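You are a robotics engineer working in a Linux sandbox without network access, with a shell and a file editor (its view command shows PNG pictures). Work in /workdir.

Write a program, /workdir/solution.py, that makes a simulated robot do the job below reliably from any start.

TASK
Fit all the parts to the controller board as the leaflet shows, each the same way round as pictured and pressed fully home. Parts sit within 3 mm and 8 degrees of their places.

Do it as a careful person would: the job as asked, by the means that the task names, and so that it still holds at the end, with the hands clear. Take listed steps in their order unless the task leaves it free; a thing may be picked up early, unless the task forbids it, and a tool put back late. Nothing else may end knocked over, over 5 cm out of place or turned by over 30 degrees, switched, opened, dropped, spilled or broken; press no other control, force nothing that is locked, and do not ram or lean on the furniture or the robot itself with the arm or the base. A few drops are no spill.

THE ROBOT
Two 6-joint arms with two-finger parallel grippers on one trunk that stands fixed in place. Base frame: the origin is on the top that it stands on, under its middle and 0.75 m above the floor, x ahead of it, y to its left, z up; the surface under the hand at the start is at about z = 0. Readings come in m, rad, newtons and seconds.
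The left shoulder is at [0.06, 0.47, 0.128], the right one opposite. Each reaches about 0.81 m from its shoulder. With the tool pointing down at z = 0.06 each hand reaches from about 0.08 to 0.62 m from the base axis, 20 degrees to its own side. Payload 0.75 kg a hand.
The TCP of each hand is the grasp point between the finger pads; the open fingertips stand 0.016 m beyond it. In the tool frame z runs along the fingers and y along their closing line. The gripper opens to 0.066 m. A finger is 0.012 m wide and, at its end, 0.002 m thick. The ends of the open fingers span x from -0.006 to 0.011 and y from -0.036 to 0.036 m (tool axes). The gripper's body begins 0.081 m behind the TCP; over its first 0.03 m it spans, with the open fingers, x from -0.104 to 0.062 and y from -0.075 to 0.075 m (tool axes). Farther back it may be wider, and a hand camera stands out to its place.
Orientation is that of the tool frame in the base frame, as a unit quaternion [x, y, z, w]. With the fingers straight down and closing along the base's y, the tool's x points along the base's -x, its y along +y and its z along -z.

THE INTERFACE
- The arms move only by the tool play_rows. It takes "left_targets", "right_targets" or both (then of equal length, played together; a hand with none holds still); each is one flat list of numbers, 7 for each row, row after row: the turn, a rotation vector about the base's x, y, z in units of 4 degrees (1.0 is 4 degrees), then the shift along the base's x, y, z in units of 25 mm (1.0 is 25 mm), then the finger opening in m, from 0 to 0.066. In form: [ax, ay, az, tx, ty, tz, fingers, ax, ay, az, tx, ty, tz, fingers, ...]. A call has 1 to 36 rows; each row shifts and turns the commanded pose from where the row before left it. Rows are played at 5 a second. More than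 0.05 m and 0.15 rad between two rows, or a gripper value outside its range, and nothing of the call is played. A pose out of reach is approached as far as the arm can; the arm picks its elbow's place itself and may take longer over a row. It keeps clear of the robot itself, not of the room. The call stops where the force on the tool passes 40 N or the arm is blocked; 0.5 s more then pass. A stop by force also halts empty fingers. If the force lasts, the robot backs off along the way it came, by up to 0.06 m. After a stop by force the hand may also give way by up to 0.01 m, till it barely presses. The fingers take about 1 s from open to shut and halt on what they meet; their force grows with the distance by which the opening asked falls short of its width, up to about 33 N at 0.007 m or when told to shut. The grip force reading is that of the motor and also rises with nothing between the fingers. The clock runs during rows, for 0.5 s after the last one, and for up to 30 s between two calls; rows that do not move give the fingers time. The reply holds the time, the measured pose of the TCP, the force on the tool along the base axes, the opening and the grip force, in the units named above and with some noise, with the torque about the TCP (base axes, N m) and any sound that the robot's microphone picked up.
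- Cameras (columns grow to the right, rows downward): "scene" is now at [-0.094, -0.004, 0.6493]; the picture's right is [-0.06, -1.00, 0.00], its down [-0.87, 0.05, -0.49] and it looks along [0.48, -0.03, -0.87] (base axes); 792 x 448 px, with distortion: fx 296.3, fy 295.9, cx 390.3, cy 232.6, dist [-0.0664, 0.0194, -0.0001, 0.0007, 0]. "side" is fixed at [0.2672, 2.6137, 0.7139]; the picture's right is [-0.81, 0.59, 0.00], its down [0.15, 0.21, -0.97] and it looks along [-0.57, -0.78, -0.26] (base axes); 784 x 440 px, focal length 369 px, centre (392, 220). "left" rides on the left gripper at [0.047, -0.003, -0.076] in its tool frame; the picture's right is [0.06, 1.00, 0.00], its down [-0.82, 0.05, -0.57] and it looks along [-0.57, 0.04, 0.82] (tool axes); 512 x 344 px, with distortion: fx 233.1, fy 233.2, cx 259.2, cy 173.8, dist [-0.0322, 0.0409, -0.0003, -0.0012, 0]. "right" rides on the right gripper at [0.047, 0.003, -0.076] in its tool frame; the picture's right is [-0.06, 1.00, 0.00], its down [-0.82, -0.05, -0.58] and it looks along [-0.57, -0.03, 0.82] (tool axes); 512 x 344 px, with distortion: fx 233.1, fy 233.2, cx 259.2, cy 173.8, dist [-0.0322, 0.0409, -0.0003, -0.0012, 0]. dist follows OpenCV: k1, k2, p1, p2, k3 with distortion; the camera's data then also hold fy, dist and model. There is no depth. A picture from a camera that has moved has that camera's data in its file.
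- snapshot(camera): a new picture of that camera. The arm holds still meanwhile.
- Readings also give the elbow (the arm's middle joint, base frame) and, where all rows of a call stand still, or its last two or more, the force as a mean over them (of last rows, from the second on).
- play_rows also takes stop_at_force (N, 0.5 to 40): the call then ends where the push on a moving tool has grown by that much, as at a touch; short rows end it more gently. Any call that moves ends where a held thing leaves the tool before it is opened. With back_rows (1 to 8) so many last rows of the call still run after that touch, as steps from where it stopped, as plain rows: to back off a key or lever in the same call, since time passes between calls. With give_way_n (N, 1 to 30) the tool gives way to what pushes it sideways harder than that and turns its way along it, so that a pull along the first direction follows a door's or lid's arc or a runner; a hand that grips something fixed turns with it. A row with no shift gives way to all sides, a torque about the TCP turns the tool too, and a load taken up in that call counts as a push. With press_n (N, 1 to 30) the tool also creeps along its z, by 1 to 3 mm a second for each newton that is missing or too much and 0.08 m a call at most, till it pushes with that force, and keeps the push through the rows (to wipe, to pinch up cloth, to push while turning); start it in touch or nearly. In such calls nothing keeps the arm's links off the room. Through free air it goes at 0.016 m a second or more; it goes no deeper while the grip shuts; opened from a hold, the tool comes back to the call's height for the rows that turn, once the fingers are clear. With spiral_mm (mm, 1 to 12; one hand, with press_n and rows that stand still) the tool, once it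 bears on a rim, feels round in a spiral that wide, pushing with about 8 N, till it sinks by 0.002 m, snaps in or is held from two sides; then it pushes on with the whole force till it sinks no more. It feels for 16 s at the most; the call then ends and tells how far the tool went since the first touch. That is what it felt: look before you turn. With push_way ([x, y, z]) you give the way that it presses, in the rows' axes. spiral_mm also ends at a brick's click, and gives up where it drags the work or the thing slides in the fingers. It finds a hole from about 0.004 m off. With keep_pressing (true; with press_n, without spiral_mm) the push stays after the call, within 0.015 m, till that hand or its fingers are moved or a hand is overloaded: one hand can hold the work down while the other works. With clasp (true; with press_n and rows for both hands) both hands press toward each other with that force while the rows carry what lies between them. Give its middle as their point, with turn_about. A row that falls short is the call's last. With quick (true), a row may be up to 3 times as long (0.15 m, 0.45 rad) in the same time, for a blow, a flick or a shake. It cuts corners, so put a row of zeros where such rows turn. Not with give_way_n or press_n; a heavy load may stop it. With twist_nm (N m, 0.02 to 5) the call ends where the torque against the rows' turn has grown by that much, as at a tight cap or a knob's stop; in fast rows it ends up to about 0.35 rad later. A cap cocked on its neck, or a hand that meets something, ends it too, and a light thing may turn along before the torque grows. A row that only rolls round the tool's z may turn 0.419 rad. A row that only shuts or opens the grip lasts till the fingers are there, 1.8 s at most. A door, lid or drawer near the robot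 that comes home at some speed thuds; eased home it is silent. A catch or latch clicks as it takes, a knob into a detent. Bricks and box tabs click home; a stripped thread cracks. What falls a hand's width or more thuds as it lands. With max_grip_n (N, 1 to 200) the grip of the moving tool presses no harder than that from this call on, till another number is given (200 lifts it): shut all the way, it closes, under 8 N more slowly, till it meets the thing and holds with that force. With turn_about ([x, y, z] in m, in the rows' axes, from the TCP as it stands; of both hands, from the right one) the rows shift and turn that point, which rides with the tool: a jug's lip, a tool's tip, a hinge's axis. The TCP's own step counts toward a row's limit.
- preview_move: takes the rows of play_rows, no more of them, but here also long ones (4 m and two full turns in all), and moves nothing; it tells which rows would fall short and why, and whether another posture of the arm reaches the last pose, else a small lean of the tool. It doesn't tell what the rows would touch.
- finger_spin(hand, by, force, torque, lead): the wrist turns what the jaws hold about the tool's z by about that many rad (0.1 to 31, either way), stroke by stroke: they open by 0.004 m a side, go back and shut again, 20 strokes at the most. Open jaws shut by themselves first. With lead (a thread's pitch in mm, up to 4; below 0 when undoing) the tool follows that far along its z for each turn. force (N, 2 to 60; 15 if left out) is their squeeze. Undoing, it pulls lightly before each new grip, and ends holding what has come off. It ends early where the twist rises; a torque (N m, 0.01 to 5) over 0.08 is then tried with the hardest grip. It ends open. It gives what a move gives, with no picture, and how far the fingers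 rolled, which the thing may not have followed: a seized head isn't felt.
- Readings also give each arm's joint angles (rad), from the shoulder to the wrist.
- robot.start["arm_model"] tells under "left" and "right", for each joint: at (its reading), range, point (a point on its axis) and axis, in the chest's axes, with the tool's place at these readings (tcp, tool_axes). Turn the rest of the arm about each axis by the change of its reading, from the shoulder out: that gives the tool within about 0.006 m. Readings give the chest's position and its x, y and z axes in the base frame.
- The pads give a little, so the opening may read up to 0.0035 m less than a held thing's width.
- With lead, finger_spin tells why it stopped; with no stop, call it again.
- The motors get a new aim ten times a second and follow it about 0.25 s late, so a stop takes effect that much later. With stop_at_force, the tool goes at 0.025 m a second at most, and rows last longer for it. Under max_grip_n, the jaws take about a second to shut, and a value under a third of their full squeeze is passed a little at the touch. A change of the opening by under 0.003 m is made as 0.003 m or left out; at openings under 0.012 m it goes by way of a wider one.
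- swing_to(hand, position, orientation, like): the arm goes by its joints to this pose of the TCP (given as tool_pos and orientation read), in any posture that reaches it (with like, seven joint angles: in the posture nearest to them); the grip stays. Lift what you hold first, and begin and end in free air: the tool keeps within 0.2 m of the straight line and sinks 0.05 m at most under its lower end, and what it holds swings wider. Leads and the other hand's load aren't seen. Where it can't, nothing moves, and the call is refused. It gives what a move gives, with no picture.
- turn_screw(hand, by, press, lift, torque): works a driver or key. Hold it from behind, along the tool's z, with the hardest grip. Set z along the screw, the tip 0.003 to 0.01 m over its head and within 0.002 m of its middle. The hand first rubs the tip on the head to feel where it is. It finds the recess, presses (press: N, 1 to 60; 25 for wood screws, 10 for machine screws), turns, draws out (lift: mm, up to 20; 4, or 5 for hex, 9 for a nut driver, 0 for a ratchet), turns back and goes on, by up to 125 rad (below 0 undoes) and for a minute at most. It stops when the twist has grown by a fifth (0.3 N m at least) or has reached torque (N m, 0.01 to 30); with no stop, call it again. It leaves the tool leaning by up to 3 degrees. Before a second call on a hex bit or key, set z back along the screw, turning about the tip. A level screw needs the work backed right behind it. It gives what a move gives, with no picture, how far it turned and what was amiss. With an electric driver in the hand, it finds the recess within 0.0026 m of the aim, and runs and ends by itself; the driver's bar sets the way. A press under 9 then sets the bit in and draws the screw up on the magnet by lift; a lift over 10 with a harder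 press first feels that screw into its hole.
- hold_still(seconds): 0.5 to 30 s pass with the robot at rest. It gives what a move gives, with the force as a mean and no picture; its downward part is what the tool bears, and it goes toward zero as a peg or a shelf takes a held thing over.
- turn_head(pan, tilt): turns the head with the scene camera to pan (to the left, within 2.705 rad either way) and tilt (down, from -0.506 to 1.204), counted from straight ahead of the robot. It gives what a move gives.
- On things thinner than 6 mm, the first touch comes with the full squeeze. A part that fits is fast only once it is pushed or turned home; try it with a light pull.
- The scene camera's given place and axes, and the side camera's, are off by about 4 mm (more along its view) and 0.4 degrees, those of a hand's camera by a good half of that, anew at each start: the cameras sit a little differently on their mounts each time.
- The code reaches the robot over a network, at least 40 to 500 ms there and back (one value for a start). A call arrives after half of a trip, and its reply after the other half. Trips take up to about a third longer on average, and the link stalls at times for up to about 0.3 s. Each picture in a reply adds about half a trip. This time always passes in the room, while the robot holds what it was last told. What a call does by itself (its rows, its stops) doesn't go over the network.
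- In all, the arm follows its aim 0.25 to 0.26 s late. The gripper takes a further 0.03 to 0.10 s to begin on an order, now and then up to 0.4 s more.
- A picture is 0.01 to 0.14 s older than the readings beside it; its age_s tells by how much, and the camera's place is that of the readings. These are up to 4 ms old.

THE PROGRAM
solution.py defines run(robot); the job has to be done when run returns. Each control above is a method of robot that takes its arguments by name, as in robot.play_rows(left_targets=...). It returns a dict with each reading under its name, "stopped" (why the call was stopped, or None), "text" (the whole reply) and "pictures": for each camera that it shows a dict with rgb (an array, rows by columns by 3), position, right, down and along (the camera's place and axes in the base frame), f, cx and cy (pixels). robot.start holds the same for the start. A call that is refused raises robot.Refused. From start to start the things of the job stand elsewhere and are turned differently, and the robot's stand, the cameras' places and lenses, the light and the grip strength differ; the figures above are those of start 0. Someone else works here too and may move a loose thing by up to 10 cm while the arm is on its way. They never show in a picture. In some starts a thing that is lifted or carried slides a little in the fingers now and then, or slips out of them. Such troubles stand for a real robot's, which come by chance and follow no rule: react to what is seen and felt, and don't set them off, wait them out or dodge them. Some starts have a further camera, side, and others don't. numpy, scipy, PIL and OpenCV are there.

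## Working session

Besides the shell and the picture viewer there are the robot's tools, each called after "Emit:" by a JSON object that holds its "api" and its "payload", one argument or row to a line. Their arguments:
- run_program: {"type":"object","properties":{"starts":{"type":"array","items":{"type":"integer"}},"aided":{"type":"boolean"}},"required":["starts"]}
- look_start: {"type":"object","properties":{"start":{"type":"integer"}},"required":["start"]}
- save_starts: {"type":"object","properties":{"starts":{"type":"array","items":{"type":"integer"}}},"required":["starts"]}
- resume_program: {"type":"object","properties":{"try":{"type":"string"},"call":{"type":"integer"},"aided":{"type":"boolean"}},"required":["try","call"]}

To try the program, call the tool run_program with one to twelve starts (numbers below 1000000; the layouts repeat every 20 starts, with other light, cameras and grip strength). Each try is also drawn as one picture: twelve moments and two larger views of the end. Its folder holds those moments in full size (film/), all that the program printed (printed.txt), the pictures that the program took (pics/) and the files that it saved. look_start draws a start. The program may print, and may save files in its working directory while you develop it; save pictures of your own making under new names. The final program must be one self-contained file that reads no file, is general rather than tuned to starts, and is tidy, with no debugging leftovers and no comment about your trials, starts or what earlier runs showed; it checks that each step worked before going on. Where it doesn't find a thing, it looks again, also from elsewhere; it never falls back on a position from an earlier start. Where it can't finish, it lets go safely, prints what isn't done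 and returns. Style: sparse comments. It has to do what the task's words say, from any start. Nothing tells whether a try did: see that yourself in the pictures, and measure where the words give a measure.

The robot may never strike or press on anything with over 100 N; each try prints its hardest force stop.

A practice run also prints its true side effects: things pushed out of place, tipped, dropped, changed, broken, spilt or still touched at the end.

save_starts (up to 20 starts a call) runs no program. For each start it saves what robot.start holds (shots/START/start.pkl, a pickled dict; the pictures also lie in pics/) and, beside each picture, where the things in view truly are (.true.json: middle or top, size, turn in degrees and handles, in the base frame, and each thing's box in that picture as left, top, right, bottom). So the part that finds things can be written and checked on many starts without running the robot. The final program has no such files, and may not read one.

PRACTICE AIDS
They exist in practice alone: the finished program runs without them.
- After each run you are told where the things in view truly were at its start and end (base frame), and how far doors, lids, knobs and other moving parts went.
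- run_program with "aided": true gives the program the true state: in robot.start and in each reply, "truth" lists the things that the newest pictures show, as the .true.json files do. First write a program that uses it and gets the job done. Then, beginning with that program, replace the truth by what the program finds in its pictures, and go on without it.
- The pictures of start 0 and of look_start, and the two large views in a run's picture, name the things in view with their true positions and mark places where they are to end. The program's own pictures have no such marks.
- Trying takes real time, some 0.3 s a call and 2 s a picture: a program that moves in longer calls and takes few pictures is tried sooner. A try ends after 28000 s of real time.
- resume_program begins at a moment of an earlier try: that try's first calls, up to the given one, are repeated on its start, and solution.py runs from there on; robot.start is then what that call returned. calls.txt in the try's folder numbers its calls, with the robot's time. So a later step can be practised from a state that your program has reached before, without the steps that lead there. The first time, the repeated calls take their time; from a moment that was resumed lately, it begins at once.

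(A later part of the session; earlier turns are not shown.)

```bash
cd /workdir && for s in 5 8; do cut -c1-230 runs/021_start$s/log.txt | grep -v reach | head -70; done
```

```text
  23 PLAN ('processor', -55, 0) [133.  -15.1  14. ] cost -0.01 ('right', 0, 1, 0) True [-55.    0.   30.8] call 11
  23     travel right free 1.00 height 0 q [ 0.8  0.2  2.  -0.   1.   2.6]
  29    seen 0.48 kit 0.53 moved [ 0.6 -0.3 -0. ] | err [ 0.6 -0.3 -0. ] yaw 80/80 tilt 0/0
  34    gripped 43.00 of 44 miss [ 0.   0.  -0.3  0.7  0.5 -0.1]
  36     travel right free 1.00 height 65 q [ 1.1  0.7  1.1 -0.   1.4 -2.1]
  55    in hand 0.47 [-0.1 -0.2 -0.2 -0.2 -0.5 -0.7] slid 0.49 [-1.1 -0.8 -0.6 -0.1 -0.4 -0.9] | err [-0.9 -0.   0.9] yaw 0/0 tilt 1/0
  55    hover [-0.5 -0.3  0.3 -1.8 -0.2 17.5] board [ 0.   0.  -0.1 -0.   0.   0. ]
  55 CHECKPOINT 21
  67    try (0, 0) [-0.2  0.2  3.7] [ 0.4  0.4 -0.2 -1.5  0.1  1.9] -> [-1.   0.1  0.8] F 0 -> [0.  0.2 0.1] F 13
  80    try (0, 0) [-0.5  0.6  5.9] [ 0.2  0.3 -0.1 -1.1 -0.1  3.1] -> [-1.3  0.   0.1] F 8 -> [-0.9  0.2 -0.7] F 12
  93    try (0.6, 0.3) [ 1.3 -0.7  1.9] [0.3 0.4 0.1 1.  0.3 1.9] -> [-0.3  0.1 -0.1] F 5 -> [-0.2  0.1 -1.7] F 10
 106    try (-0.6, -0.3) [-2.1  1.6  6.4] [ 0.1  0.1  0.3 -0.3  0.   0.3] -> [-0.2 -0.  -0.2] F 5 -> [ 0.1 -0.2 -0.4] F 8
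 117    try (0.3, -0.7) [-0.6 -0.8  5.4] [ 0.   0.2  0.2 -0.6 -0.1 -0.1] -> [-0.5 -0.1 -0.5] F 9 -> [ 0.1  0.  -1.5] F 13
 129    try (-0.3, 0.7) [-0.9 -0.3  2. ] [-0.1 -0.   0.3  0.1 -0.3  1.9] -> [-0.7 -0.2  0.7] F 5 -> [-0.5 -0.3 -0.2] F 7
 140    try (1.2, -0.2) [ 1.  -0.3  0.7] [-0.1 -0.3 -0.   0.1 -0.2  2.1] -> [-1.1 -0.2  0.2] F 12 -> [-1.  -0.2  0. ] F 8
 151    try (-1.2, 0.2) [-1.9 -0.   4.7] [ 0.1  0.   0.1 -1.3 -0.2  1.6] -> [-2.4  1.4  1.1] F 10 -> [-2.2  1.3  1.1] F 8
 162    try (0.5, 1.1) [-1.9  2.   8.3] [ 0.2  0.6 -0.   0.7 -0.5  1.5] -> [ 0.2 -0.2 -0.3] F 7 -> [ 0.2 -0.  -1.9] F 16
 172    try (-0.5, -1.1) [ 0.6 -2.1  3.9] [ 0.2 -0.6  0.3 -0.4 -0.5  2.1] -> [-0.7 -0.6 -0.2] F 6 -> [-0.7 -0.6 -0.3] F 10
 172 TROUBLE no entry
 172 END calls 70 t 123.90
  23 PLAN ('terminal', 10, -42.1) [322.  -41.1   7. ] cost 2.02 ('right', 0, 1, -90) False [  97.7 -149.2    6.9] call 11
  23     travel right free 1.00 height 0 q [ 0.3 -0.2  2.4  0.   0.9  2.3]
  29    seen 0.55 kit 0.37 moved [ 0.3 -0.9 -0. ] | err [ 0.3 -0.9 -0. ] yaw 66/65 tilt 90/90
  34    gripped 20.00 of 21.10 miss [ 0.1 -0.1  0.2  0.  -0.8 -0. ]
  36     travel right free 1.00 height 65 q [ 1.2  0.   2.2  0.   0.9 -2.5]
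  50    in hand 0.50 [ 0.   0.   0.   0.2 -0.  -0.1] slid 0.64 [ 0.  -2.8  0.   0.2 -0.1  0. ] | err [ 0.1 -0.2 -0.2] yaw 30/30 tilt 90/90
  58    put 0.56 moved [-0.1 -0.   0.4 -0.4 -0.   0.1] | err [-0.5 -0.5 -0. ] yaw 30/30 tilt 90/90
  61 PLAN ('terminal', 10, -42.1) [  98.5 -152.6    7. ] cost 1.10 ('right', 0, 1, -48) False [  99.4 -152.1    7.5] call 25
  61     travel right free 1.00 height 65 q [ 1.6 -0.1  2.5 -1.2  0.7 -1. ]
  66    seen 0.58 kit 0.63 moved [ 0.8 -0.4  0. ] | err [ 0.3 -0.9 -0. ] yaw 30/30 tilt 90/90
  71    gripped 20.00 of 21.10 miss [ 0.3 -0.1  0.   0.6  0.4  0.8]
  73     travel right free 1.00 height 65 q [ 1.6 -0.   2.6 -1.3  0.8  2.3]
  82    in hand 0.69 [-0.  -0.2  0.   0.1 -0.1 -0.2] slid 0.69 [-0.  -0.8  0.1  0.2 -0.1 -0.5] | err [ 0.2 -0.3  0.2] yaw -150/-150 tilt 0/1
  90    put 0.70 moved [ 0.   0.1 -0.3  0.2 -0.4  0.3] | err [ 0.7 -0.6  0. ] yaw -150/-150 tilt 0/0
  90 PLAN ('terminal', 10, -42.1) [  98.7 -152.7   11. ] cost -0.04 ('right', 1, 1, 0) True [ 10.  -42.1  32.4] call 38
  90     travel right free 1.00 height 0 q [ 1.2  0.   2.1  0.   1.  -0.9]
  95    seen 0.61 kit 0.38 moved [-0.3  0.8 -0.2] | err [ 0.5  0.1 -0.2] yaw -150/-150 tilt 0/0
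  99    gripped 12.90 of 13.50 miss [ 0.5 -0.2 -0.2  0.4 -0.1 -0.9]
 101     travel right free 1.00 height 65 q [1.  0.4 1.6 0.  1.2 2.6]
 112    in hand 0.45 [ 0.1  0.1  0.1 -0.   0.  -0.4] slid 0.47 [ 0.3  0.2  0.2  0.5 -0.  -1.3] | err [ 0.3 -0.3  0.6] yaw 0/0 tilt 0/0
 112    hover [-0.2 -0.3  0.1  0.3  1.8 16. ] board [ 0.  0.  0.  0. -0.  0.]
 112 CHECKPOINT 47
 121    try (0, 0) [ 0.2 -0.3  2.6] [ 0.1  0.  -0.1 -0.1 -0.3  2.2] -> [-0.7  0.1 -0.7] F 6 -> [ 0.3 -0.1 -2. ] F 11
 132    try (0, 0) [-1.9 -0.6  6.3] [ 0.1  0.8  0.1 -0.8 -0.4  2.8] -> [-0.9  0.3 -0.7] F 4 -> [ 0.2 -0.  -2.8] F 12
 134    press 16 [0.9 0.3 0.9 0.3 0.1 4. ] [-7.4  3.7 15.5]
 137    press 20 [1.3 0.5 1.1 0.3 0.1 3.4] [-9.2  5.2 20.4]
 139       call 59 play_rows  heard: snap
 139    press 24 [ 1.8  0.5  1.3  0.5  0.2 -0.2] [-11.3   6.3  19.9]
 145    DONE terminal True 1 0.66 [ 0.7  0.4  0.7  0.1 -0.1  0.7] | err [ 0.1 -0.2  1.3] yaw 1/1 tilt 1/1 board [0. 0. 0. 0. 0. 0.]
 148 PLAN ('terminal', -28, -42.1) [140.  -13.1  13. ] cost 1.18 ('right', 0, -1, -48) False [ 100.5 -152.1    7.5] call 63
 148     travel right free 1.00 height 65 q [ 1.2  0.3  1.9 -0.7  1.3  2.3]
 154    seen 0.57 kit 0.64 moved [ 0.7 -0.6  0.2] | err [-0.3 -0.6  0.2] yaw -41/-42 tilt 90/90
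 157    gripped 20.00 of 21.10 miss [ 0.2 -0.2  0.1  0.1 -0.   0.3]
 159     travel right free 1.00 height 65 q [ 1.7 -0.   2.6 -1.3  0.8 -0.9]
 169    in hand 0.74 [-0.   0.1  0.  -0.1 -0.  -0.3] slid 0.75 [-0.1  0.4 -0.   0.1 -0.  -0.6] | err [ 0.2 -0.8  1.9] yaw -151/-151 tilt 0/0
 176    put 0.64 moved [ 0.   0.  -0.1 -0.5  0.3  0.4] | err [-0.1 -1.   0.1] yaw -150/-150 tilt 0/0
 177 PLAN ('terminal', -28, -42.1) [  97.9 -151.1   11.1] cost -0.03 ('right', 1, 1, 0) True [-28.  -42.1  32.4] call 79
 177     travel right free 1.00 height 0 q [ 1.2  0.1  2.1  0.   1.  -0.9]
 179    seen 0.60 kit 0.40 moved [-0.2  0.6 -0.2] | err [-0.3 -0.4 -0.2] yaw -149/-150 tilt 0/0
 183    gripped 12.90 of 13.50 miss [ 0.3 -0.1  0.2  0.2  0.7 -0.5]
 185     travel right free 1.00 height 90 q [1.1 0.5 1.4 0.  1.3 2.6]
 197    in hand 0.42 [-0.   0.   0.1 -0.1  0.  -0.3] slid 0.45 [-0.3 -0.2  0.1  0.5  0.1 -1.6] | err [-0.1 -0.4 -0.1] yaw 0/0 tilt 0/1
 197    hover [-0.1 -0.5  0.1 -0.1  0.7 12.3] board [0.  0.  0.1 0.  0.  0. ]
 197 CHECKPOINT 89
 208    try (0, 0) [-0.1 -0.8  5.3] [0.2 0.3 0.2 0.5 1.1 1.4] -> [-1.6  0.1 -0.2] F 3 -> [-1.7  0.1 -0.1] F 12
 217    try (0, 0) [0.1 0.3 6. ] [ 0.6  0.8  0.2 -1.9  0.8  4.3] -> [-0.2  0.3 -1.5] F 11 -> [ 0.4  0.2 -3.1] F 10
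 219    press 16 [ 1.3  0.1 -0.   0.6 -0.   3.1] [-8.1  3.3 17.1]
 221       call 101 play_rows  heard: snap
 221    press 20 [ 1.6 -0.1  0.   0.5  0.2 -0.4] [-11.5   4.6  18.3]
 227    DONE terminal True 1 0.64 [ 0.1 -0.1 -0.8  0.  -0.3  1. ] | err [ 0.1 -0.4  1.7] yaw -1/0 tilt 0/1 board [0. 0. 0. 0. 0. 0.]
 227 PLAN ('knob', 72.1, -42.1) [-59.  -98.1  14. ] cost -0.01 ('right', 0, -1, 0) True [ 72.1 -42.   29. ] call 105
 227     travel right free 1.00 height 0 q [ 1.2  0.5  1.4  0.   1.2 -2.5]
 236    seen 0.55 kit 0.45 moved [-0.5  0.3  2.4] | err [-0.5  0.3  2.4] yaw -147/144 tilt 3/0
 242    gripped 15.40 of 17 miss [ 0.  -0.2  0.   0.1  0.7 -1.2]
 243     travel right free 1.00 height 90 q [0.9 0.2 1.8 0.  1.2 1. ]
 257    in hand 0.50 [ 0.1 -0.  -0.   0.3  0.2 -0.6] slid 0.68 [-0.1 -1.3 -0.   1.4  0.2 -3.5] | err [-0.2 -2.   5.4] yaw -0/-70 tilt 1/3
 258    hover [ 0.6  0.1 -0.2 -0.5 -1.  20.4] board [ 0.   0.   0.1  0.1 -0.   0. ]
 258 CHECKPOINT 117
 269    try (0, 0) [-1.5 -0.2  6.3] [ 0.2  0.4  0.2 -1.6 -0.1  6.3] -> [-1.5  3.6  3.6] F 23 -> [-0.7  5.   2.3] F 21
 284    try (0, 0) [0.3 3.2 3. ] [ 0.2  0.2 -0.4  0.3  2.5  3.5] -> [0.4 2.4 1.6] F 8 -> [0.4 2.4 1.5] F 9
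 297    try (0.6, 0.3) [-0.3 -2.7  4.8] [ 0.2  0.6 -0.4 -0.8  0.8  3.1] -> [-1.1  1.6  2.6] F 14 -> [-1.1  1.8  2.5] F 16
 307    try (-0.6, -0.3) [-1.8  0.1  5.4] [ 0.2  0.4  0.  -2.   0.3  3.4] -> [-2.4  1.   3.2] F 17 -> [-2.4  1.2  3.1] F 16
 318    try (0.3, -0.7) [-0.8 -0.1  5.4] [ 0.4 -0.1 -0.   0.1  1.2  2.7] -> [0.2 1.4 2.5] F 17 -> [0.3 1.6 2.5] F 17
 329    try (-0.3, 0.7) [-0.7  1.2  5.7] [ 0.1  0.4 -0.2 -1.7  0.8  3.1] -> [-2.1  1.9  2.4] F 18 -> [-2.2  2.2  2.3] F 18
 341    try (1.2, -0.2) [0.6 0.3 4.5] [ 0.1 -0.2  0.2  0.2 -0.5  3.3] -> [0.3 0.9 2.6] F 17 -> [0.7 1.3 2.4] F 19
 353    try (-1.2, 0.2) [-2.7  1.3  5.4] [ 0.1  0.1 -0.2 -0.7  1.   3. ] -> [-1.1  1.6  2.6] F 19 -> [-1.2  2.1  2.3] F 17
 364    try (0.5, 1.1) [0.  1.4 5.7] [0.6 0.4 0.  0.6 2.3 2.1] -> [0.6 2.3 2. ] F 12 -> [0.7 2.4 2. ] F 14
 376    try (-0.5, -1.1) [-0.3 -0.7  6.1] [ 0.4  0.1 -0.1 -0.4  0.1  3.6] -> [-1.   1.5  2.5] F 20 -> [-1.1  2.   2.2] F 19
 376 TROUBLE no entry
 376 END calls 166 t 308.80
```

```bash
cd /workdir && for s in 8 10; do grep -E "peck|contact|down|hover" runs/019_start$s/log.txt | cut -c6-170 | head -36; done
```

```text
   hover [-0.7 -0.7 -0.5 -3.6 -0.8 13.9] board [ 0.  0.  0.  0. -0.  0.]
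   down [-0.    1.29  1.53  0.06 -2.81 -0.16] band [ 2.38 11.05  5.    3.    3.2   2.3 ] q [1.03 0.39 1.61 0.05 1.15 2.6 ]
   peck  0 [0. 0.] -> [ 0.12  0.42  0.06 -1.96  1.5   0.91] [-1.  2. 15.]  
   peck  1 [0. 0.] -> [ 0.34  0.41 -0.09 -1.43  1.57  1.  ] [ 3. -1.  8.]  
   peck  2 [ 0. -0.] -> [-0.08 -0.34 -0.12  0.19 -0.49  2.47] [-1.  1. 15.]  
   contact fit 0.46 was [-0.17 -0.2  -0.14  0.98 -1.9   2.27] now [-0.02  0.12  0.16  1.83 -1.99  0.02] | err [-0.12 -0.08  0.14] yaw 0/0 tilt 0/0
   peck  3 [0.5  0.25] -> [ 0.09  0.06  0.27 -0.49  1.86 -1.5 ] [ 2. -1. 10.]  
   peck  4 [-0.3   0.32] -> [ 0.05  0.04  0.35 -0.73  1.85 -1.44] [-0. -0. 11.]  
   peck  5 [0.2  0.16] -> [ 0.08  0.12 -0.1  -0.6   1.98 -1.62] [ 3. -3. 10.]  
   peck  6 [0.02 0.3 ] -> [ 0.14 -0.14 -0.02 -0.41  1.94 -1.41] [ 0.  0. 10.]  
   peck  7 [-0.41 -0.09] -> [ 0.09 -0.03  0.01 -0.52  1.84 -1.63] [-3.  2. 10.]  
   peck  8 [-0.27  0.33] -> [ 0.04  0.03 -0.27 -0.71  1.9  -1.92] [-3.  4. 11.] IN 
   peck  9 [ 0.02 -0.16] -> [ 0.25  0.06 -0.14 -0.57  1.96 -2.54] [-3.  3. 10.] IN 
   peck 10 [-0.43 -0.14] -> [ 0.19  0.16 -0.29 -0.6   1.9  -2.77] [-4.  3. 11.] IN 
   peck 11 [ 0.   -0.15] -> [ 0.13  0.16  0.05 -0.49  1.9  -2.39] [-2.  2. 10.] IN 
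   peck 12 [0.71 0.55] -> [ 0.05  0.2  -0.06 -0.48  1.89 -2.49] [-4.  2. 11.] IN 
   peck 13 [-1.49 -1.04] -> [ 0.07 -0.01 -0.41 -0.84  1.79 -1.21] [-1.  3. 16.]  
   peck 14 [-0.1  -0.23] -> [ 0.18  0.14  0.02 -0.8   1.79 -2.36] [-3.  3. 11.] IN 
   peck 15 [0.12 0.12] -> [ 0.05  0.18  0.06 -0.78  1.75 -2.16] [ 7. -3.  9.] IN 
   peck 16 [ 1.16 -0.61] -> [ 0.25  0.27 -0.12 -0.6   1.82 -2.84] [-4.  4. 13.] IN 
   peck 17 [-0.21  1.12] -> [ 0.03  0.02  0.09 -0.92  1.7  -1.78] [ 1. -0. 13.]  
   peck 18 [0.36 0.36] -> [ 0.03  0.15 -0.23 -0.8   1.9  -3.15] [-2.  3. 13.] IN 
   peck 19 [-0.28 -0.91] -> [ 0.14  0.18 -0.25 -0.77  1.81 -3.11] [-2.  2. 13.] IN 
   peck 20 [0.09 0.06] -> [ 0.06  0.19 -0.11 -0.82  1.77 -2.72] [ 0.  2. 12.] IN 
   peck 21 [-0.68 -0.38] -> [ 0.03  0.17  0.05 -0.98  1.8  -2.39] [ 3. -1. 12.] IN 
   peck 22 [-0.04 -0.52] -> [ 0.02  0.12 -0.35 -0.9   1.72 -2.87] [-2.  2. 13.] IN 
   peck 23 [-0.05  0.05] -> [-0.04  0.07 -0.23 -0.99  1.86 -2.28] [-0.  1. 14.] IN 
   peck 24 [ 0.02 -0.28] -> [ 0.    0.17 -0.14 -0.95  1.86 -2.5 ] [ 1.  2. 12.] IN 
   peck 25 [0.33 0.49] -> [-0.02 -0.07  0.15 -1.09  1.86 -2.09] [ 1.  1. 13.] IN 
   peck 26 [ 0.18 -0.45] -> [ 0.09  0.09 -0.01 -1.2   1.92 -2.28] [ 1.  1. 15.] IN 
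   peck 27 [ 0.4  -0.28] -> [ 0.03 -0.03 -0.13 -1.25  1.96 -2.27] [ 2.  0. 14.] IN 
   peck 28 [ 0.48 -0.59] -> [ 0.11  0.15 -0.13 -1.23  1.86 -2.94] [-0.  2. 14.] IN 
   peck 29 [ 0.5  -0.01] -> [-0.06 -0.01  0.05 -1.32  1.81 -2.56] [ 3. -0. 13.] IN 
   peck 30 [-0.69 -0.17] -> [-0.03  0.14  0.08 -2.57  1.8  -0.14] [ 2.  1. 19.]  
   peck 31 [0.03 0.15] -> [-0.01  0.27 -0.24 -2.01  1.84 -0.62] [ 1.  0. 15.]  
   peck 32 [-0.54 -0.61] -> [ 0.16 -0.06 -0.15 -1.19  1.66 -1.93] [ 2.  1. 13.] IN 
   hover [ 0.2 -1.9 -0.5  1.9 -0.3 16.1] board [ 0.  0. -0.  0. -0.  0.]
   down [ 0.    0.54  2.34  0.01 -2.87 -0.15] band [ 2.6 16.7  5.   3.   3.2  2.3] q [-1.09  0.87  0.81  0.07  1.55 -2.62]
   peck  0 [0. 0.] -> [ 0.23 -0.46 -0.08 -0.78 -0.03  4.64] [ 1.  1. 14.]  
   peck  1 [0. 0.] -> [-0.15 -0.17  0.18 -0.41 -0.22  2.69] [ 2.  1. 12.]  
   peck  2 [ 0. -0.] -> [-0.06  0.04  0.11 -0.9  -0.1   2.67] [ 8.  5. 13.]  
   contact fit 0.34 was [0.02 0.01 0.16 0.37 0.17 2.28] now [-0.03  1.14  1.34  0.24  0.11  0.02] | err [1.4  0.23 2.49] yaw 1/1 tilt 1/9
   peck  3 [0.5  0.25] -> [ 0.24 -0.14  0.5  -1.47 -0.25  0.04] [10.  6. 12.]  
   peck  4 [-0.3   0.32] -> [ 0.03  0.67 -0.04 -3.99  0.01  0.27] [-10.  -6.  11.]  
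   peck  5 [0.2  0.16] -> [ 0.01  0.11 -0.04 -0.78  0.04 -0.1 ] [ 9.  4. 13.]  
   peck  6 [0.02 0.3 ] -> [-0.1   0.41 -0.02 -0.78  0.09 -0.05] [-2. -1. 12.]  
   peck  7 [-0.41 -0.09] -> [-0.06  0.17  0.06 -0.74  0.1  -0.16] [ 6.  3. 15.]  
   peck  8 [-0.27  0.33] -> [ 0.06 -0.2  -0.04  1.42 -0.02  0.47] [ 4.  1. 10.]  
   peck  9 [ 0.02 -0.16] -> [ 0.18 -0.43 -0.02  1.27  0.14 -0.21] [11.  6. 13.]  
   peck 10 [-0.43 -0.14] -> [-0.19  0.17  0.06 -1.17 -0.06 -0.11] [ 9.  3. 15.]  
   peck 11 [ 0.   -0.15] -> [-0.14  0.35  0.17 -0.6   0.36 -0.19] [ 4.  2. 14.]  
   peck 12 [0.71 0.55] -> [-0.02 -0.06  0.19  1.8   0.13  0.57] [ 6.  4. 13.]  
   contact fit 0.40 was [ 0.04 -0.08  0.2   2.81  0.15  0.23] now [-0.02  0.92  0.1   2.44  0.22  0.02] | err [0.59 0.35 2.49] yaw 0/0 tilt 1/9
   peck 13 [-1.49 -1.04] -> [ 0.27 -0.35  0.4  -3.43 -0.45 -0.05] [ 9.  6. 13.]  
   peck 14 [-0.1  -0.23] -> [ 0.04 -0.27 -0.32 -1.28 -1.27  4.63] [ 5.  2. 17.]  
   peck 15 [0.12 0.12] -> [-0.1   0.   -0.28 -0.86 -1.5   4.54] [ 0. -0. 17.]  
   peck 16 [ 1.16 -0.61] -> [-0.27  0.34  0.28 -1.28  0.09 -0.3 ] [-6. -3.  9.]  
   peck 17 [-0.21  1.12] -> [-0.13 -0.1   0.06  1.52 -0.28 -0.02] [ 9.  4. 11.]  
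   peck 18 [0.36 0.36] -> [-0.02  0.08  0.1   0.86 -0.32  0.58] [ 6.  2. 11.]  
   peck 19 [-0.28 -0.91] -> [ 0.13 -0.15  0.07  0.86 -0.36 -0.61] [11.  6. 13.]  
   peck 20 [0.09 0.06] -> [-0.14  0.46  0.16 -1.29 -0.1  -0.64] [ 7.  4. 12.]  
   peck 21 [-0.68 -0.38] -> [ 0.03  0.01 -0.08 -1.29 -0.12 -0.65] [10.  5. 12.]  
   peck 22 [-0.04 -0.52] -> [ 0.06 -0.03 -0.13 -0.08 -0.05 -0.75] [ 5.  3. 12.]  
   peck 23 [-0.05  0.05] -> [-0.12  0.3   0.01 -0.76  0.08 -0.56] [ 2.  1. 12.]  
   peck 24 [ 0.02 -0.28] -> [ 0.17 -0.13 -0.02  0.44 -0.13 -0.87] [10.  5. 13.]  
   contact fit 0.43 was [ 0.22 -0.19  0.03  1.53  0.15 -0.98] now [ 0.17  1.5  -0.18  1.18  0.25  0.09] | err [ 0.42 -0.6   2.56] yaw -0/-1 tilt 2/9
   peck 25 [0.33 0.49] -> [-0.04 -0.06  0.27 -2.45  0.09 -1.14] [-9. -6.  8.]  
   peck 26 [ 0.18 -0.45] -> [ 0.06 -0.26  0.04 -0.83 -0.7   3.7 ] [8. 5. 7.]  
   peck 27 [ 0.4  -0.28] -> [-0.19  0.43  0.31 -2.1   0.18 -1.15] [-3. -1. 10.]  
   peck 28 [ 0.48 -0.59] -> [-0.09 -0.03 -0.02 -0.46 -0.22 -1.26] [ 8.  4. 13.]  
   peck 29 [ 0.5  -0.01] -> [ 0.16 -0.14  0.05  1.72 -0.18 -0.21] [10.  6. 13.]  
   peck 30 [-0.69 -0.17] -> [-0.02 -0.11  0.    0.88 -0.32 -0.99] [ 9.  5. 12.]  
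```

```bash
cd /workdir && cat dev/exp_q.py dev/exp_r.py dev/exp_m.py; cut -c1-200 runs/020_start8/log.txt | tail -45; tail -5 runs/022_start5/calls.txt | cut -c1-400
```

```text
def main(robot):
    np.set_printoptions(precision=2,suppress=True,linewidth=200)
    job,d=restore('019_start8/ck_48'); room=job.room; hand=job.hands[d['side']=='right']; part=room.parts[d['part']]; G=d['G']; place=d['place']; depth=DEPTH[part.name]
    job.rig.learn=lambda *a:None; tip=shift(z=-depth); drift0=hand.drift.copy(); at0=hand.seen_at
    def probe(label):
        hand.drift,hand.seen_at=drift0,at0
        e=hand.tool@G@tip; q=hand.q
        v=job.look(hand,(part,G)); s=hand.tool@G@tip; hand.drift,hand.seen_at=drift0,at0; e2=hand.tool@G@tip
        t=truth_of(part.name,s[:3,3]); c=to_kit(t['centre'])-apply(s@inv(tip),part.shape.centre)
        log('%-8s'%label,'enc',gap(e,lifted(room.board@place,0))[3:],'crept',gap(e2,e)[3:],'cam-enc',gap(s,e2)*S6,'truth-cam',c.round(1),'F',hand.force.round(0),'q %.2f'%v.fit.quality)
    home=hand.angles(lifted(room.board@place,depth+14)@inv(G))
    for j in range(5):
        for s in(1,-1):
            hand.go(home+s*np.eye(6)[j]*(.04 if j in(0,3,4) else .022),home); probe('q%d %+d'%(j,s))
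    T=shift(0,4.5)@lifted(room.board@place,depth)@inv(G)
    hand.go(hand.near(lifted(T,6))); probe('above')
    hand.go(hand.near(lifted(T,1))); probe('near')
    for i in range(6):
        y=-hand.slopes(apply(hand.tool@G,[0,0,-depth]))[5]/hand.SPRING; a=hand.q+hand.lag+4*y
        hand.play([a]); hand.lag=a-hand.q; probe('press%d'%i)
def main(robot):
    np.set_printoptions(precision=2,suppress=True,linewidth=200)
    rig=Rig(); h=Hand(robot,rig,'right')
    h.go(h.angles(rig.stand@shift(330,-90 if START==5 else 20,110)@rot(EY,180)))
    u=unit(np.array([270,380 if START==5 else 490,0.])); M=np.array([u,np.cross(EZ,u),EZ])
    def rows(L,**k):
        r=robot.play_rows(right_targets=np.ravel([[0,0,0,*(np.array(d)@M/25),.066] for d in L]).tolist(),**k); h.note(r)
        return np.r_[M@forward('right',h.q)[0][:3,3],h.q[[1,2,4]]*1000,robot.t]
    def series(name,L,n=8,**k):
        P=np.array([rows(L,**k) for i in range(n+1)])[1:]
        log(name,'mean',P.mean(0)[:3],'dt',float(np.diff(P[:,-1]).mean()),*['\n   %s'%a for a in (P-P[0]).T[:6]])
    Z=[0,0,0]
    cyc=[[0,0,8],[3,3,4],[-3,-3,0],[0,0,-4],[0,0,-4],[0,0,-4]]
    series('give',cyc,n=12,give_way_n=30)
    series('give tiny',[[0,0,.1],[0,0,-.1]],give_way_n=30)
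    series('tiny',[[0,0,.1],[0,0,-.1]],n=12)
    series('give ramp r',[[0,0,6],[.3,0,0],[0,0,-3],[0,0,-3]],give_way_n=30)
    series('give ramp t',[[0,0,6],[0,.3,0],[0,0,-3],[0,0,-3]],give_way_n=30)
    series('give creep r',[[-.3,0,0]],n=14,give_way_n=30)
def main(robot):
    rig=Rig(); h=Hand(robot,rig,'right'); cmd=forward('right',h.q)[0]; data=[]
    def rows(steps,tag,**k):
        nonlocal cmd
        R=[]
        for d in steps:
            d=np.array(d,float); d=np.r_[np.zeros(6-len(d)),d]; R+=list(np.r_[d[:3]/4,d[3:]/25,.03]); cmd=nudge(cmd,d/S6)
        r=robot.play_rows(right_targets=R,**k); h.note(r); T=forward('right',h.q)[0]
        log(tag,'t%.1f'%r['time'],'off',(gap(T,cmd)*S6)[3:],'dq',np.round((h.q-inverse('right',cmd))*1000,1)); data.append((tag,cmd,h.q,r['time']))
    def joints(dqs,tag):
        q=inverse('right',cmd); P=[cmd]+[forward('right',q+np.array(d)/1000)[0] for d in dqs]
        rows([gap(B,A)*S6 for A,B in zip(P,P[1:])],tag)
    Z=[0,0,0]
    rows([[-8,24,-26]]*5+[Z],'to')
    for i in range(6): rows([[0,0,10]]*2+[[0,0,-z] for z in(6,4,3,2,2,1,1,.5,.5)],'slow')
    A=np.array([8,25,25,10,10,8.])
    dither=[A*s for s in(1,1,-.8,-.8,.65,.65,-.5,-.5,.35,.35,-.2,-.2,0)]
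    for i in range(5): joints(dither,'dither')
    for i in range(5): rows([[0,0,8,-20,-25,10]]*6+[[0,0,-8,20,25,-10]]*6+[Z],'farback'); joints(dither,'dither')
    for s in(1,-1,1,-1,1,-1): joints([s*A*t for t in(-1,-2,-2,-1.5,-1.1,-.8,-.55,-.35,-.2,-.1,0)],'from%d'%-s)
    pickle.dump(data,open('m.pkl','wb'))
  98 q0 +1    enc [ 0.65  1.85 12.69] crept [ 0.66 -1.61 -0.22] cam-enc [0.   0.01 0.01 0.05 0.12 0.05] truth-cam [ 0.6 -0.2 -2.6] F [-9.  5. -3.] q 0.66
 101 q0 -1    enc [-1.    1.63 16.24] crept [ 0.7  -1.49 -0.26] cam-enc [ 0.01  0.01  0.03  0.09  0.06 -0.05] truth-cam [ 0.2 -0.1 -3. ] F [ 1. -0. -5.] q 0.67
 105 q1 +1    enc [-3.11  0.1  20.26] crept [ 0.89 -1.55 -0.42] cam-enc [-0.    0.01  0.03  0.14 -0.    0.3 ] truth-cam [ 0.9 -0.5 -2.3] F [-7.  4. -5.] q 0.66
 108 q1 -1    enc [ 1.31  3.31 15.71] crept [ 0.78 -1.48 -0.48] cam-enc [ 0.03  0.01  0.03  0.22 -0.06  0.13] truth-cam [ 0.6  0.5 -2.5] F [ 2. -1.  3.] q 0.66
 112 q2 +1    enc [-1.59 -0.65 13.65] crept [ 0.56 -1.34 -0.12] cam-enc [-0.04  0.01  0.01  0.22 -0.09  0.09] truth-cam [ 0.8  0.1 -2.7] F [10. -5. -1.] q 0.66
 116 q2 -1    enc [ 0.79  2.44 12.56] crept [ 0.45 -1.49 -0.31] cam-enc [ 0.02 -0.02  0.02  0.33  0.17 -0.01] truth-cam [ 0.4  0.1 -2.3] F [-12.   7.  -2.] q 0.66
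 119 q3 +1    enc [-1.13  2.02 16.33] crept [ 0.75 -1.78 -0.3 ] cam-enc [ 0.02 -0.    0.    0.11  0.2   0.18] truth-cam [ 0.2 -0.4 -2.3] F [-3.  2. -4.] q 0.67
 123 q3 -1    enc [-1.33  0.6  15.45] crept [ 0.81 -1.35 -0.29] cam-enc [-0.   -0.01  0.02  0.13  0.04  0.05] truth-cam [ 0.3 -0.2 -2.3] F [-4.  2. -2.] q 0.66
 126 q4 +1    enc [ 0.67  0.57 15.53] crept [ 0.7  -1.55  0.09] cam-enc [-0.    0.01  0.02  0.12  0.12 -0.04] truth-cam [ 0.5 -0.1 -2.7] F [ 3. -2. -2.] q 0.65
 130 q4 -1    enc [-1.42  3.15 15.99] crept [ 0.66 -1.49  0.01] cam-enc [-0.01  0.01  0.02  0.18  0.1  -0.16] truth-cam [ 0.5  0.4 -3. ] F [ 1.  0. -1.] q 0.66
 133 above    enc [-0.57  5.37  9.24] crept [ 0.54 -1.49 -0.06] cam-enc [ 0.01  0.01  0.03  0.34  0.01 -0.22] truth-cam [ 0.6  0.3 -3.1] F [-0.  0.  4.] q 0.66
 137 near     enc [0.25 6.1  2.55] crept [ 0.51 -1.39 -0.15] cam-enc [-0.    0.01  0.02  0.27 -0.22 -0.01] truth-cam [ 0.9 -0.4 -2.5] F [ 7. -5.  6.] q 0.65
 139 press0   enc [0.26 6.09 2.46] crept [ 0.43 -1.42 -0.15] cam-enc [-0.    0.01  0.02  0.32 -0.18  0.06] truth-cam [ 0.9 -0.4 -2.5] F [ 2. -2. 10.] q 0.65
 141 press1   enc [0.2  6.1  2.47] crept [ 0.55 -1.38 -0.13] cam-enc [-0.    0.01  0.02  0.27 -0.23  0.02] truth-cam [ 0.9 -0.4 -2.5] F [ 2. -2. 15.] q 0.65
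 143 press2   enc [0.22 6.16 2.47] crept [ 0.65 -1.67 -0.12] cam-enc [ 0.01  0.02  0.02  0.13  0.   -0.01] truth-cam [ 1.  -0.4 -2.5] F [-2.  0. 21.] q 0.64
 145 press3   enc [0.15 6.29 2.38] crept [ 0.82 -1.76 -0.03] cam-enc [-0.03  0.03  0.02 -0.01 -0.02 -0.06] truth-cam [ 1.  -0.3 -2.4] F [ 5. -5. 20.] q 0.64
 148 press4   enc [0.28 6.27 2.34] crept [ 0.68 -1.75 -0.09] cam-enc [-0.01  0.01  0.02  0.01 -0.03  0.01] truth-cam [ 1.  -0.3 -2.4] F [-3.  0. 28.] q 0.64
 150 press5   enc [0.24 6.29 2.37] crept [ 0.73 -1.7  -0.11] cam-enc [-0.02  0.01  0.02  0.01 -0.05 -0.01] truth-cam [ 1.  -0.3 -2.4] F [-5.  1. 32.] q 0.64
 150 END calls 84 t 145.70
80 151.4 s play_rows
81 153.2 s play_rows
82 155.1 s play_rows
83 157.0 s play_rows
84 158.9 s play_rows
```

```bash
cd /workdir && for r in 017_start3 018_start3 018_start5; do echo == $r; cut -c1-200 runs/$r/log.txt | head -50; done
```

```text
== 017_start3
   8 zero mean [329.04 -20.63 104.19] sd [0.1  0.13 0.5 ] 
    [ 0.22  0.02  0.03  0.05 -0.06 -0.06 -0.1  -0.09] 
    [ 0.28  0.07 -0.   -0.14  0.06 -0.01 -0.09 -0.17] 
    [ 0.76  0.55  0.36  0.16 -0.22 -0.4  -0.51 -0.7 ]
  23 cycle mean [330.15 -21.22 101.51] sd [0.2  0.3  0.56] 
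    [-0.22  0.3  -0.09 -0.09 -0.05 -0.13 -0.07  0.35] 
    [ 0.26  0.6   0.02 -0.19 -0.12 -0.27 -0.41  0.12] 
    [-0.03  1.21  0.4  -0.4  -0.62  0.12 -0.59 -0.1 ]
  44 cycle+zeros mean [330.61 -21.1  101.52] sd [0.26 0.41 1.19] 
    [ 0.25 -0.33 -0.44  0.22  0.16 -0.19  0.14  0.2 ] 
    [ 0.73 -0.33 -0.62  0.43  0.02 -0.28 -0.16  0.21] 
    [ 1.56 -0.29 -0.68  2.2  -0.32 -1.62 -0.92  0.07]
  62 slow mean [330.56 -21.33 100.48] sd [0.19 0.25 0.74] 
    [-0.34  0.01 -0.09  0.1   0.28 -0.14  0.23 -0.05] 
    [-0.28  0.17 -0.03  0.16  0.42 -0.25  0.13 -0.33] 
    [-1.04  0.65 -0.32  0.74  1.24 -0.79 -0.19 -0.29]
  77 stop mean [330.61 -21.41 100.88] sd [0.17 0.29 0.81] 
    [-0.3   0.17  0.18  0.17 -0.1  -0.17  0.1  -0.05] 
    [-0.11  0.29  0.21  0.18 -0.44 -0.5   0.24  0.13] 
    [-0.74  0.48  0.84  0.63 -1.07 -1.08  1.02 -0.08]
  89 vertical mean [330.8  -21.1  101.96] sd [0.12 0.29 0.83] 
    [-0.02 -0.24 -0.08  0.07  0.12  0.18 -0.06  0.03] 
    [-0.02 -0.26  0.11  0.45  0.44 -0.08 -0.35 -0.29] 
    [-0.16 -1.44  0.25  1.33  0.93 -0.38 -0.71  0.18]
  98 tiny mean [330.33 -21.69 100.62] sd [0.03 0.02 0.12] 
    [ 0.02  0.02  0.02  0.02  0.02 -0.06 -0.02 -0.02] 
    [ 0.01  0.01  0.01  0.01  0.01 -0.06  0.01  0.01] 
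    [ 0.13  0.13  0.13  0.04 -0.05 -0.05 -0.17 -0.17]
 111 give mean [330.74 -21.28 101.78] sd [0.13 0.26 0.47] 
    [ 0.11  0.03 -0.08 -0.15 -0.23  0.03  0.12  0.17] 
    [-0.14 -0.22 -0.35 -0.04 -0.11  0.13  0.23  0.5 ] 
    [ 0.08 -0.34 -0.83 -0.19 -0.28  0.46  0.39  0.71]
 111 END calls 73 t 138.30
== 018_start3
  20 give mean [ 175.59 -279.95   94.3 ] dt 1.91 
   [ 0.   -0.09 -0.6  -0.61 -0.52 -0.49 -0.74 -0.98 -0.84 -0.69 -0.38 -0.88] 
   [ 0.   -0.16 -0.25 -0.3  -0.25 -0.25 -0.23 -0.23 -0.22 -0.44 -0.63 -0.45] 
   [ 0.   -0.79 -2.9  -3.39 -2.42 -2.16 -3.2  -3.18 -2.76 -3.76 -2.46 -2.99] 
   [0.   0.44 1.38 1.44 1.26 1.79 1.24 1.34 1.81 1.9  1.95 1.18] 
   [0.   1.81 7.15 8.69 5.77 3.91 8.44 8.18 5.89 9.06 4.62 7.87] 
   [ 0.   -1.32 -3.91 -5.35 -3.01 -1.52 -4.42 -3.02 -1.59 -5.35 -2.72 -3.16]
  27 give tiny mean [ 175.25 -280.26   94.09] dt 1.11 
   [ 0.   -0.06 -0.06 -0.06 -0.06 -0.03  0.12  0.17] 
   [ 0.    0.    0.    0.    0.   -0.08 -0.08 -0.05] 
   [0.   0.02 0.12 0.21 0.3  0.3  0.38 0.2 ] 
   [ 0.   -0.51 -0.65 -0.79 -0.93 -0.89 -1.35 -1.  ] 
   [0.   0.88 0.83 0.79 0.74 0.67 1.24 1.19] 
   [ 0.   -0.44 -0.38 -0.32 -0.26 -0.35 -1.52 -1.8 ]
  36 tiny mean [ 175.14 -280.38   94.03] dt 1.11 
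   [ 0.   -0.08 -0.08 -0.08 -0.08 -0.07 -0.04 -0.75 -0.79 -0.23 -0.36 -0.36] 
   [ 0.    0.    0.    0.    0.    0.   -0.08 -0.15 -0.14 -0.21 -0.25 -0.25] 
   [ 0.    0.07  0.16  0.16  0.25  0.34  0.43 -2.16 -1.9   0.28  0.26  0.35] 
   [ 0.   -0.72 -0.86 -0.86 -1.   -1.14 -1.24 -1.42 -2.14 -2.26 -2.91 -3.05] 
   [ 0.    1.12  1.08  1.08  1.04  0.99  0.87  9.92 10.41  3.28  4.58  4.54] 
   [ 0.   -0.55 -0.49 -0.49 -0.43 -0.37 -0.4  -5.44 -5.59 -1.58 -2.03 -1.97]
  46 give ramp r mean [ 177.63 -280.49  101.97] dt 1.51 
   [0.   0.71 0.84 1.39 2.3  1.98 2.17 2.82] 
   [ 0.   -0.05  0.    0.29  0.07 -0.04  0.23 -0.02] 
   [0.   1.37 2.01 4.05 5.78 4.81 3.7  4.14] 
   [ 0.   -0.3   0.04  0.71  3.11  3.76  6.71  9.61] 
   [  0.    -4.07  -6.84 -14.95 -25.27 -23.22 -25.04 -32.02] 
   [ 0.    0.22  2.07  6.62 11.02 10.71 11.02 13.63]
  57 give ramp t mean [ 178.15 -279.96  100.4 ] dt 1.53 
   [ 0.   -0.17 -0.03 -0.36 -0.73 -0.17 -0.68 -0.48] 
   [0.   0.07 0.12 0.21 0.46 0.85 0.93 1.65] 
   [ 0.   -0.39 -0.37 -0.88 -2.39 -0.23 -1.65 -1.53] 
   [ 0.   -0.14  0.52  0.47  0.19  0.32  0.22  0.82] 
   [0.   1.58 0.26 2.08 7.69 0.19 5.14 3.61] 
   [ 0.   -0.57 -0.13 -0.15 -3.31  0.64 -1.26 -0.97]
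  69 give creep r mean [ 175.19 -278.59   91.81] dt 0.94 
   [ 0.   -1.49 -1.49 -1.52 -1.66 -1.64 -3.   -2.98 -3.02 -3.24 -3.77 -3.9  -5.43 -5.33] 
   [0.   0.03 0.03 0.11 0.06 0.14 0.05 0.14 0.1  0.09 0.27 0.23 0.3  0.35] 
   [  0.    -5.38  -5.38  -5.38  -5.4   -5.42  -8.59  -8.47  -8.44  -9.45 -10.61 -10.54 -11.85 -11.55] 
   [  0.    -0.84  -0.84  -0.87  -1.53  -1.7   -2.4   -2.62  -3.69  -3.83  -4.74  -5.53 -10.93 -11.33] 
   [ 0.   19.66 19.66 19.74 21.05 21.43 33.45 33.49 35.36 39.04 44.67 45.92 60.53 60.27] 
   [  0.   -10.51 -10.51 -10.42 -10.86 -11.27 -15.69 -15.77 -17.16 -19.58 -22.18 -22.56 -28.04 -28.24]
  69 END calls 69 t 93.70
== 018_start5
  19 give mean [ 115.76 -317.05  105.61] dt 1.86 
   [ 0.   -0.27 -0.28 -0.23 -0.37 -0.15 -0.05 -0.22 -0.11 -0.38  0.1  -0.26] 
   [ 0.    0.04  0.04  0.04  0.11  0.22  0.2   0.17  0.14  0.11  0.05 -0.08] 
   [ 0.   -0.49 -0.67 -0.75 -1.13 -0.75 -0.74 -1.1  -0.84 -1.4  -0.61 -1.46] 
   [ 0.   -0.12  0.2   0.66  0.77  0.77  0.92  1.32  0.99  1.25  1.49  1.9 ] 
   [ 0.    1.89  1.99  1.53  2.66  1.34  1.09  1.69  1.29  2.81 -0.3   1.99] 
   [ 0.   -1.19 -1.34 -1.04 -1.87 -1.18 -1.36 -1.37 -1.33 -2.1  -0.25 -1.6 ]
  25 give tiny mean [ 115.21 -317.2   104.04] dt 1.06 
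   [ 0.   -0.04 -0.1  -0.17 -0.19 -0.24 -0.28 -0.34] 
   [ 0.    0.07  0.02 -0.03  0.04  0.12  0.11  0.06] 
   [ 0.   -0.   -0.09 -0.27 -0.41 -0.68 -0.79 -0.88] 
   [ 0.   -0.06  0.01  0.24 -0.19  0.22  0.48  0.55] 
   [0.   0.1  0.3  0.55 1.73 1.98 1.95 2.15] 
   [ 0.    0.07  0.11  0.07 -1.39 -1.54 -1.34 -1.31]
  34 tiny mean [ 115.1  -317.24  103.04] dt 1.06 
   [ 0.   -0.    0.16  0.26  0.22  0.21  0.21  0.25  0.09 -0.05 -0.07 -0.13] 
   [ 0.   -0.   -0.02 -0.04  0.03  0.03  0.03 -0.04 -0.07 -0.08 -0.29 -0.34] 
   [ 0.   -0.09 -0.08 -0.07 -0.08 -0.16 -0.16 -0.25 -0.43 -0.55 -0.92 -1.01] 
   [0.   0.16 0.61 0.75 0.69 0.85 0.85 1.07 1.16 0.8  1.57 1.64] 
   [ 0.    0.05 -0.71 -0.96 -0.86 -0.81 -0.81 -0.86 -0.36  0.61  0.68  0.87] 
   [ 0.   -0.07  0.12 -0.06  0.01 -0.06 -0.06 -0.21 -0.07 -0.69 -0.76 -0.73]
  44 give ramp r mean [ 115.9  -317.42  104.88] dt 1.46 
   [ 0.   -0.06  0.64  0.65  0.59  1.57  1.44  2.15] 
   [ 0.   -0.05 -0.02 -0.08 -0.08 -0.16 -0.15 -0.13] 
   [ 0.   -0.    0.92  0.8   1.1   1.96  1.84  2.3 ] 
   [ 0.   -0.09  0.37  0.14 -0.03  1.17  1.28  1.6 ] 
   [  0.     0.15  -3.78  -2.97  -3.74  -8.64  -8.42 -10.52] 
   [0.   0.11 1.94 0.83 2.2  3.82 4.19 3.44]
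  53 give ramp t mean [ 116.97 -317.42  105.59] dt 1.46 
   [0.   0.34 0.42 0.14 0.31 0.2  0.22 0.35] 
   [ 0.   -0.03  0.03  0.06  0.04  0.11  0.23  0.52] 
   [ 0.    0.01 -0.48 -0.23 -0.36 -0.23 -0.32 -0.64] 
   [ 0.   -0.21  0.2   0.76  0.76  0.85  1.03  0.76] 
   [ 0.    0.28  1.32 -0.43 -0.01 -0.57 -0.57  0.96] 
   [ 0.   -2.04 -3.9  -0.22 -1.62 -0.33 -0.43 -3.17]
  64 give creep r mean [ 115.18 -316.44  102.48] dt 0.86 
   [ 0.   -0.11 -0.72 -0.67 -0.72 -1.11 -1.69 -1.83 -1.98 -2.79 -2.79 -2.84 -2.9  -3.9 ] 
   [0.   0.02 0.18 0.18 0.18 0.67 0.7  0.78 0.8  0.73 0.73 0.8  0.75 0.7 ] 
   [ 0.   -0.18 -0.7  -0.96 -1.06 -1.56 -2.56 -2.68 -2.69 -4.1  -4.1  -4.19 -4.19 -5.2 ] 
   [ 0.    0.17  0.02  0.8   0.73  0.8   1.13  0.77  0.32  0.28  0.28  0.38  0.29 -0.06] 
   [ 0.    0.35  2.39  2.04  2.5   4.11  7.06  8.04  8.8  13.77 13.77 13.92 14.07 18.17] 
   [ 0.    0.03  0.31  0.46  0.08 -0.19 -1.41 -2.02 -2.23 -5.04 -5.04 -5.04 -4.93 -5.55]
  64 END calls 69 t 90.20
```

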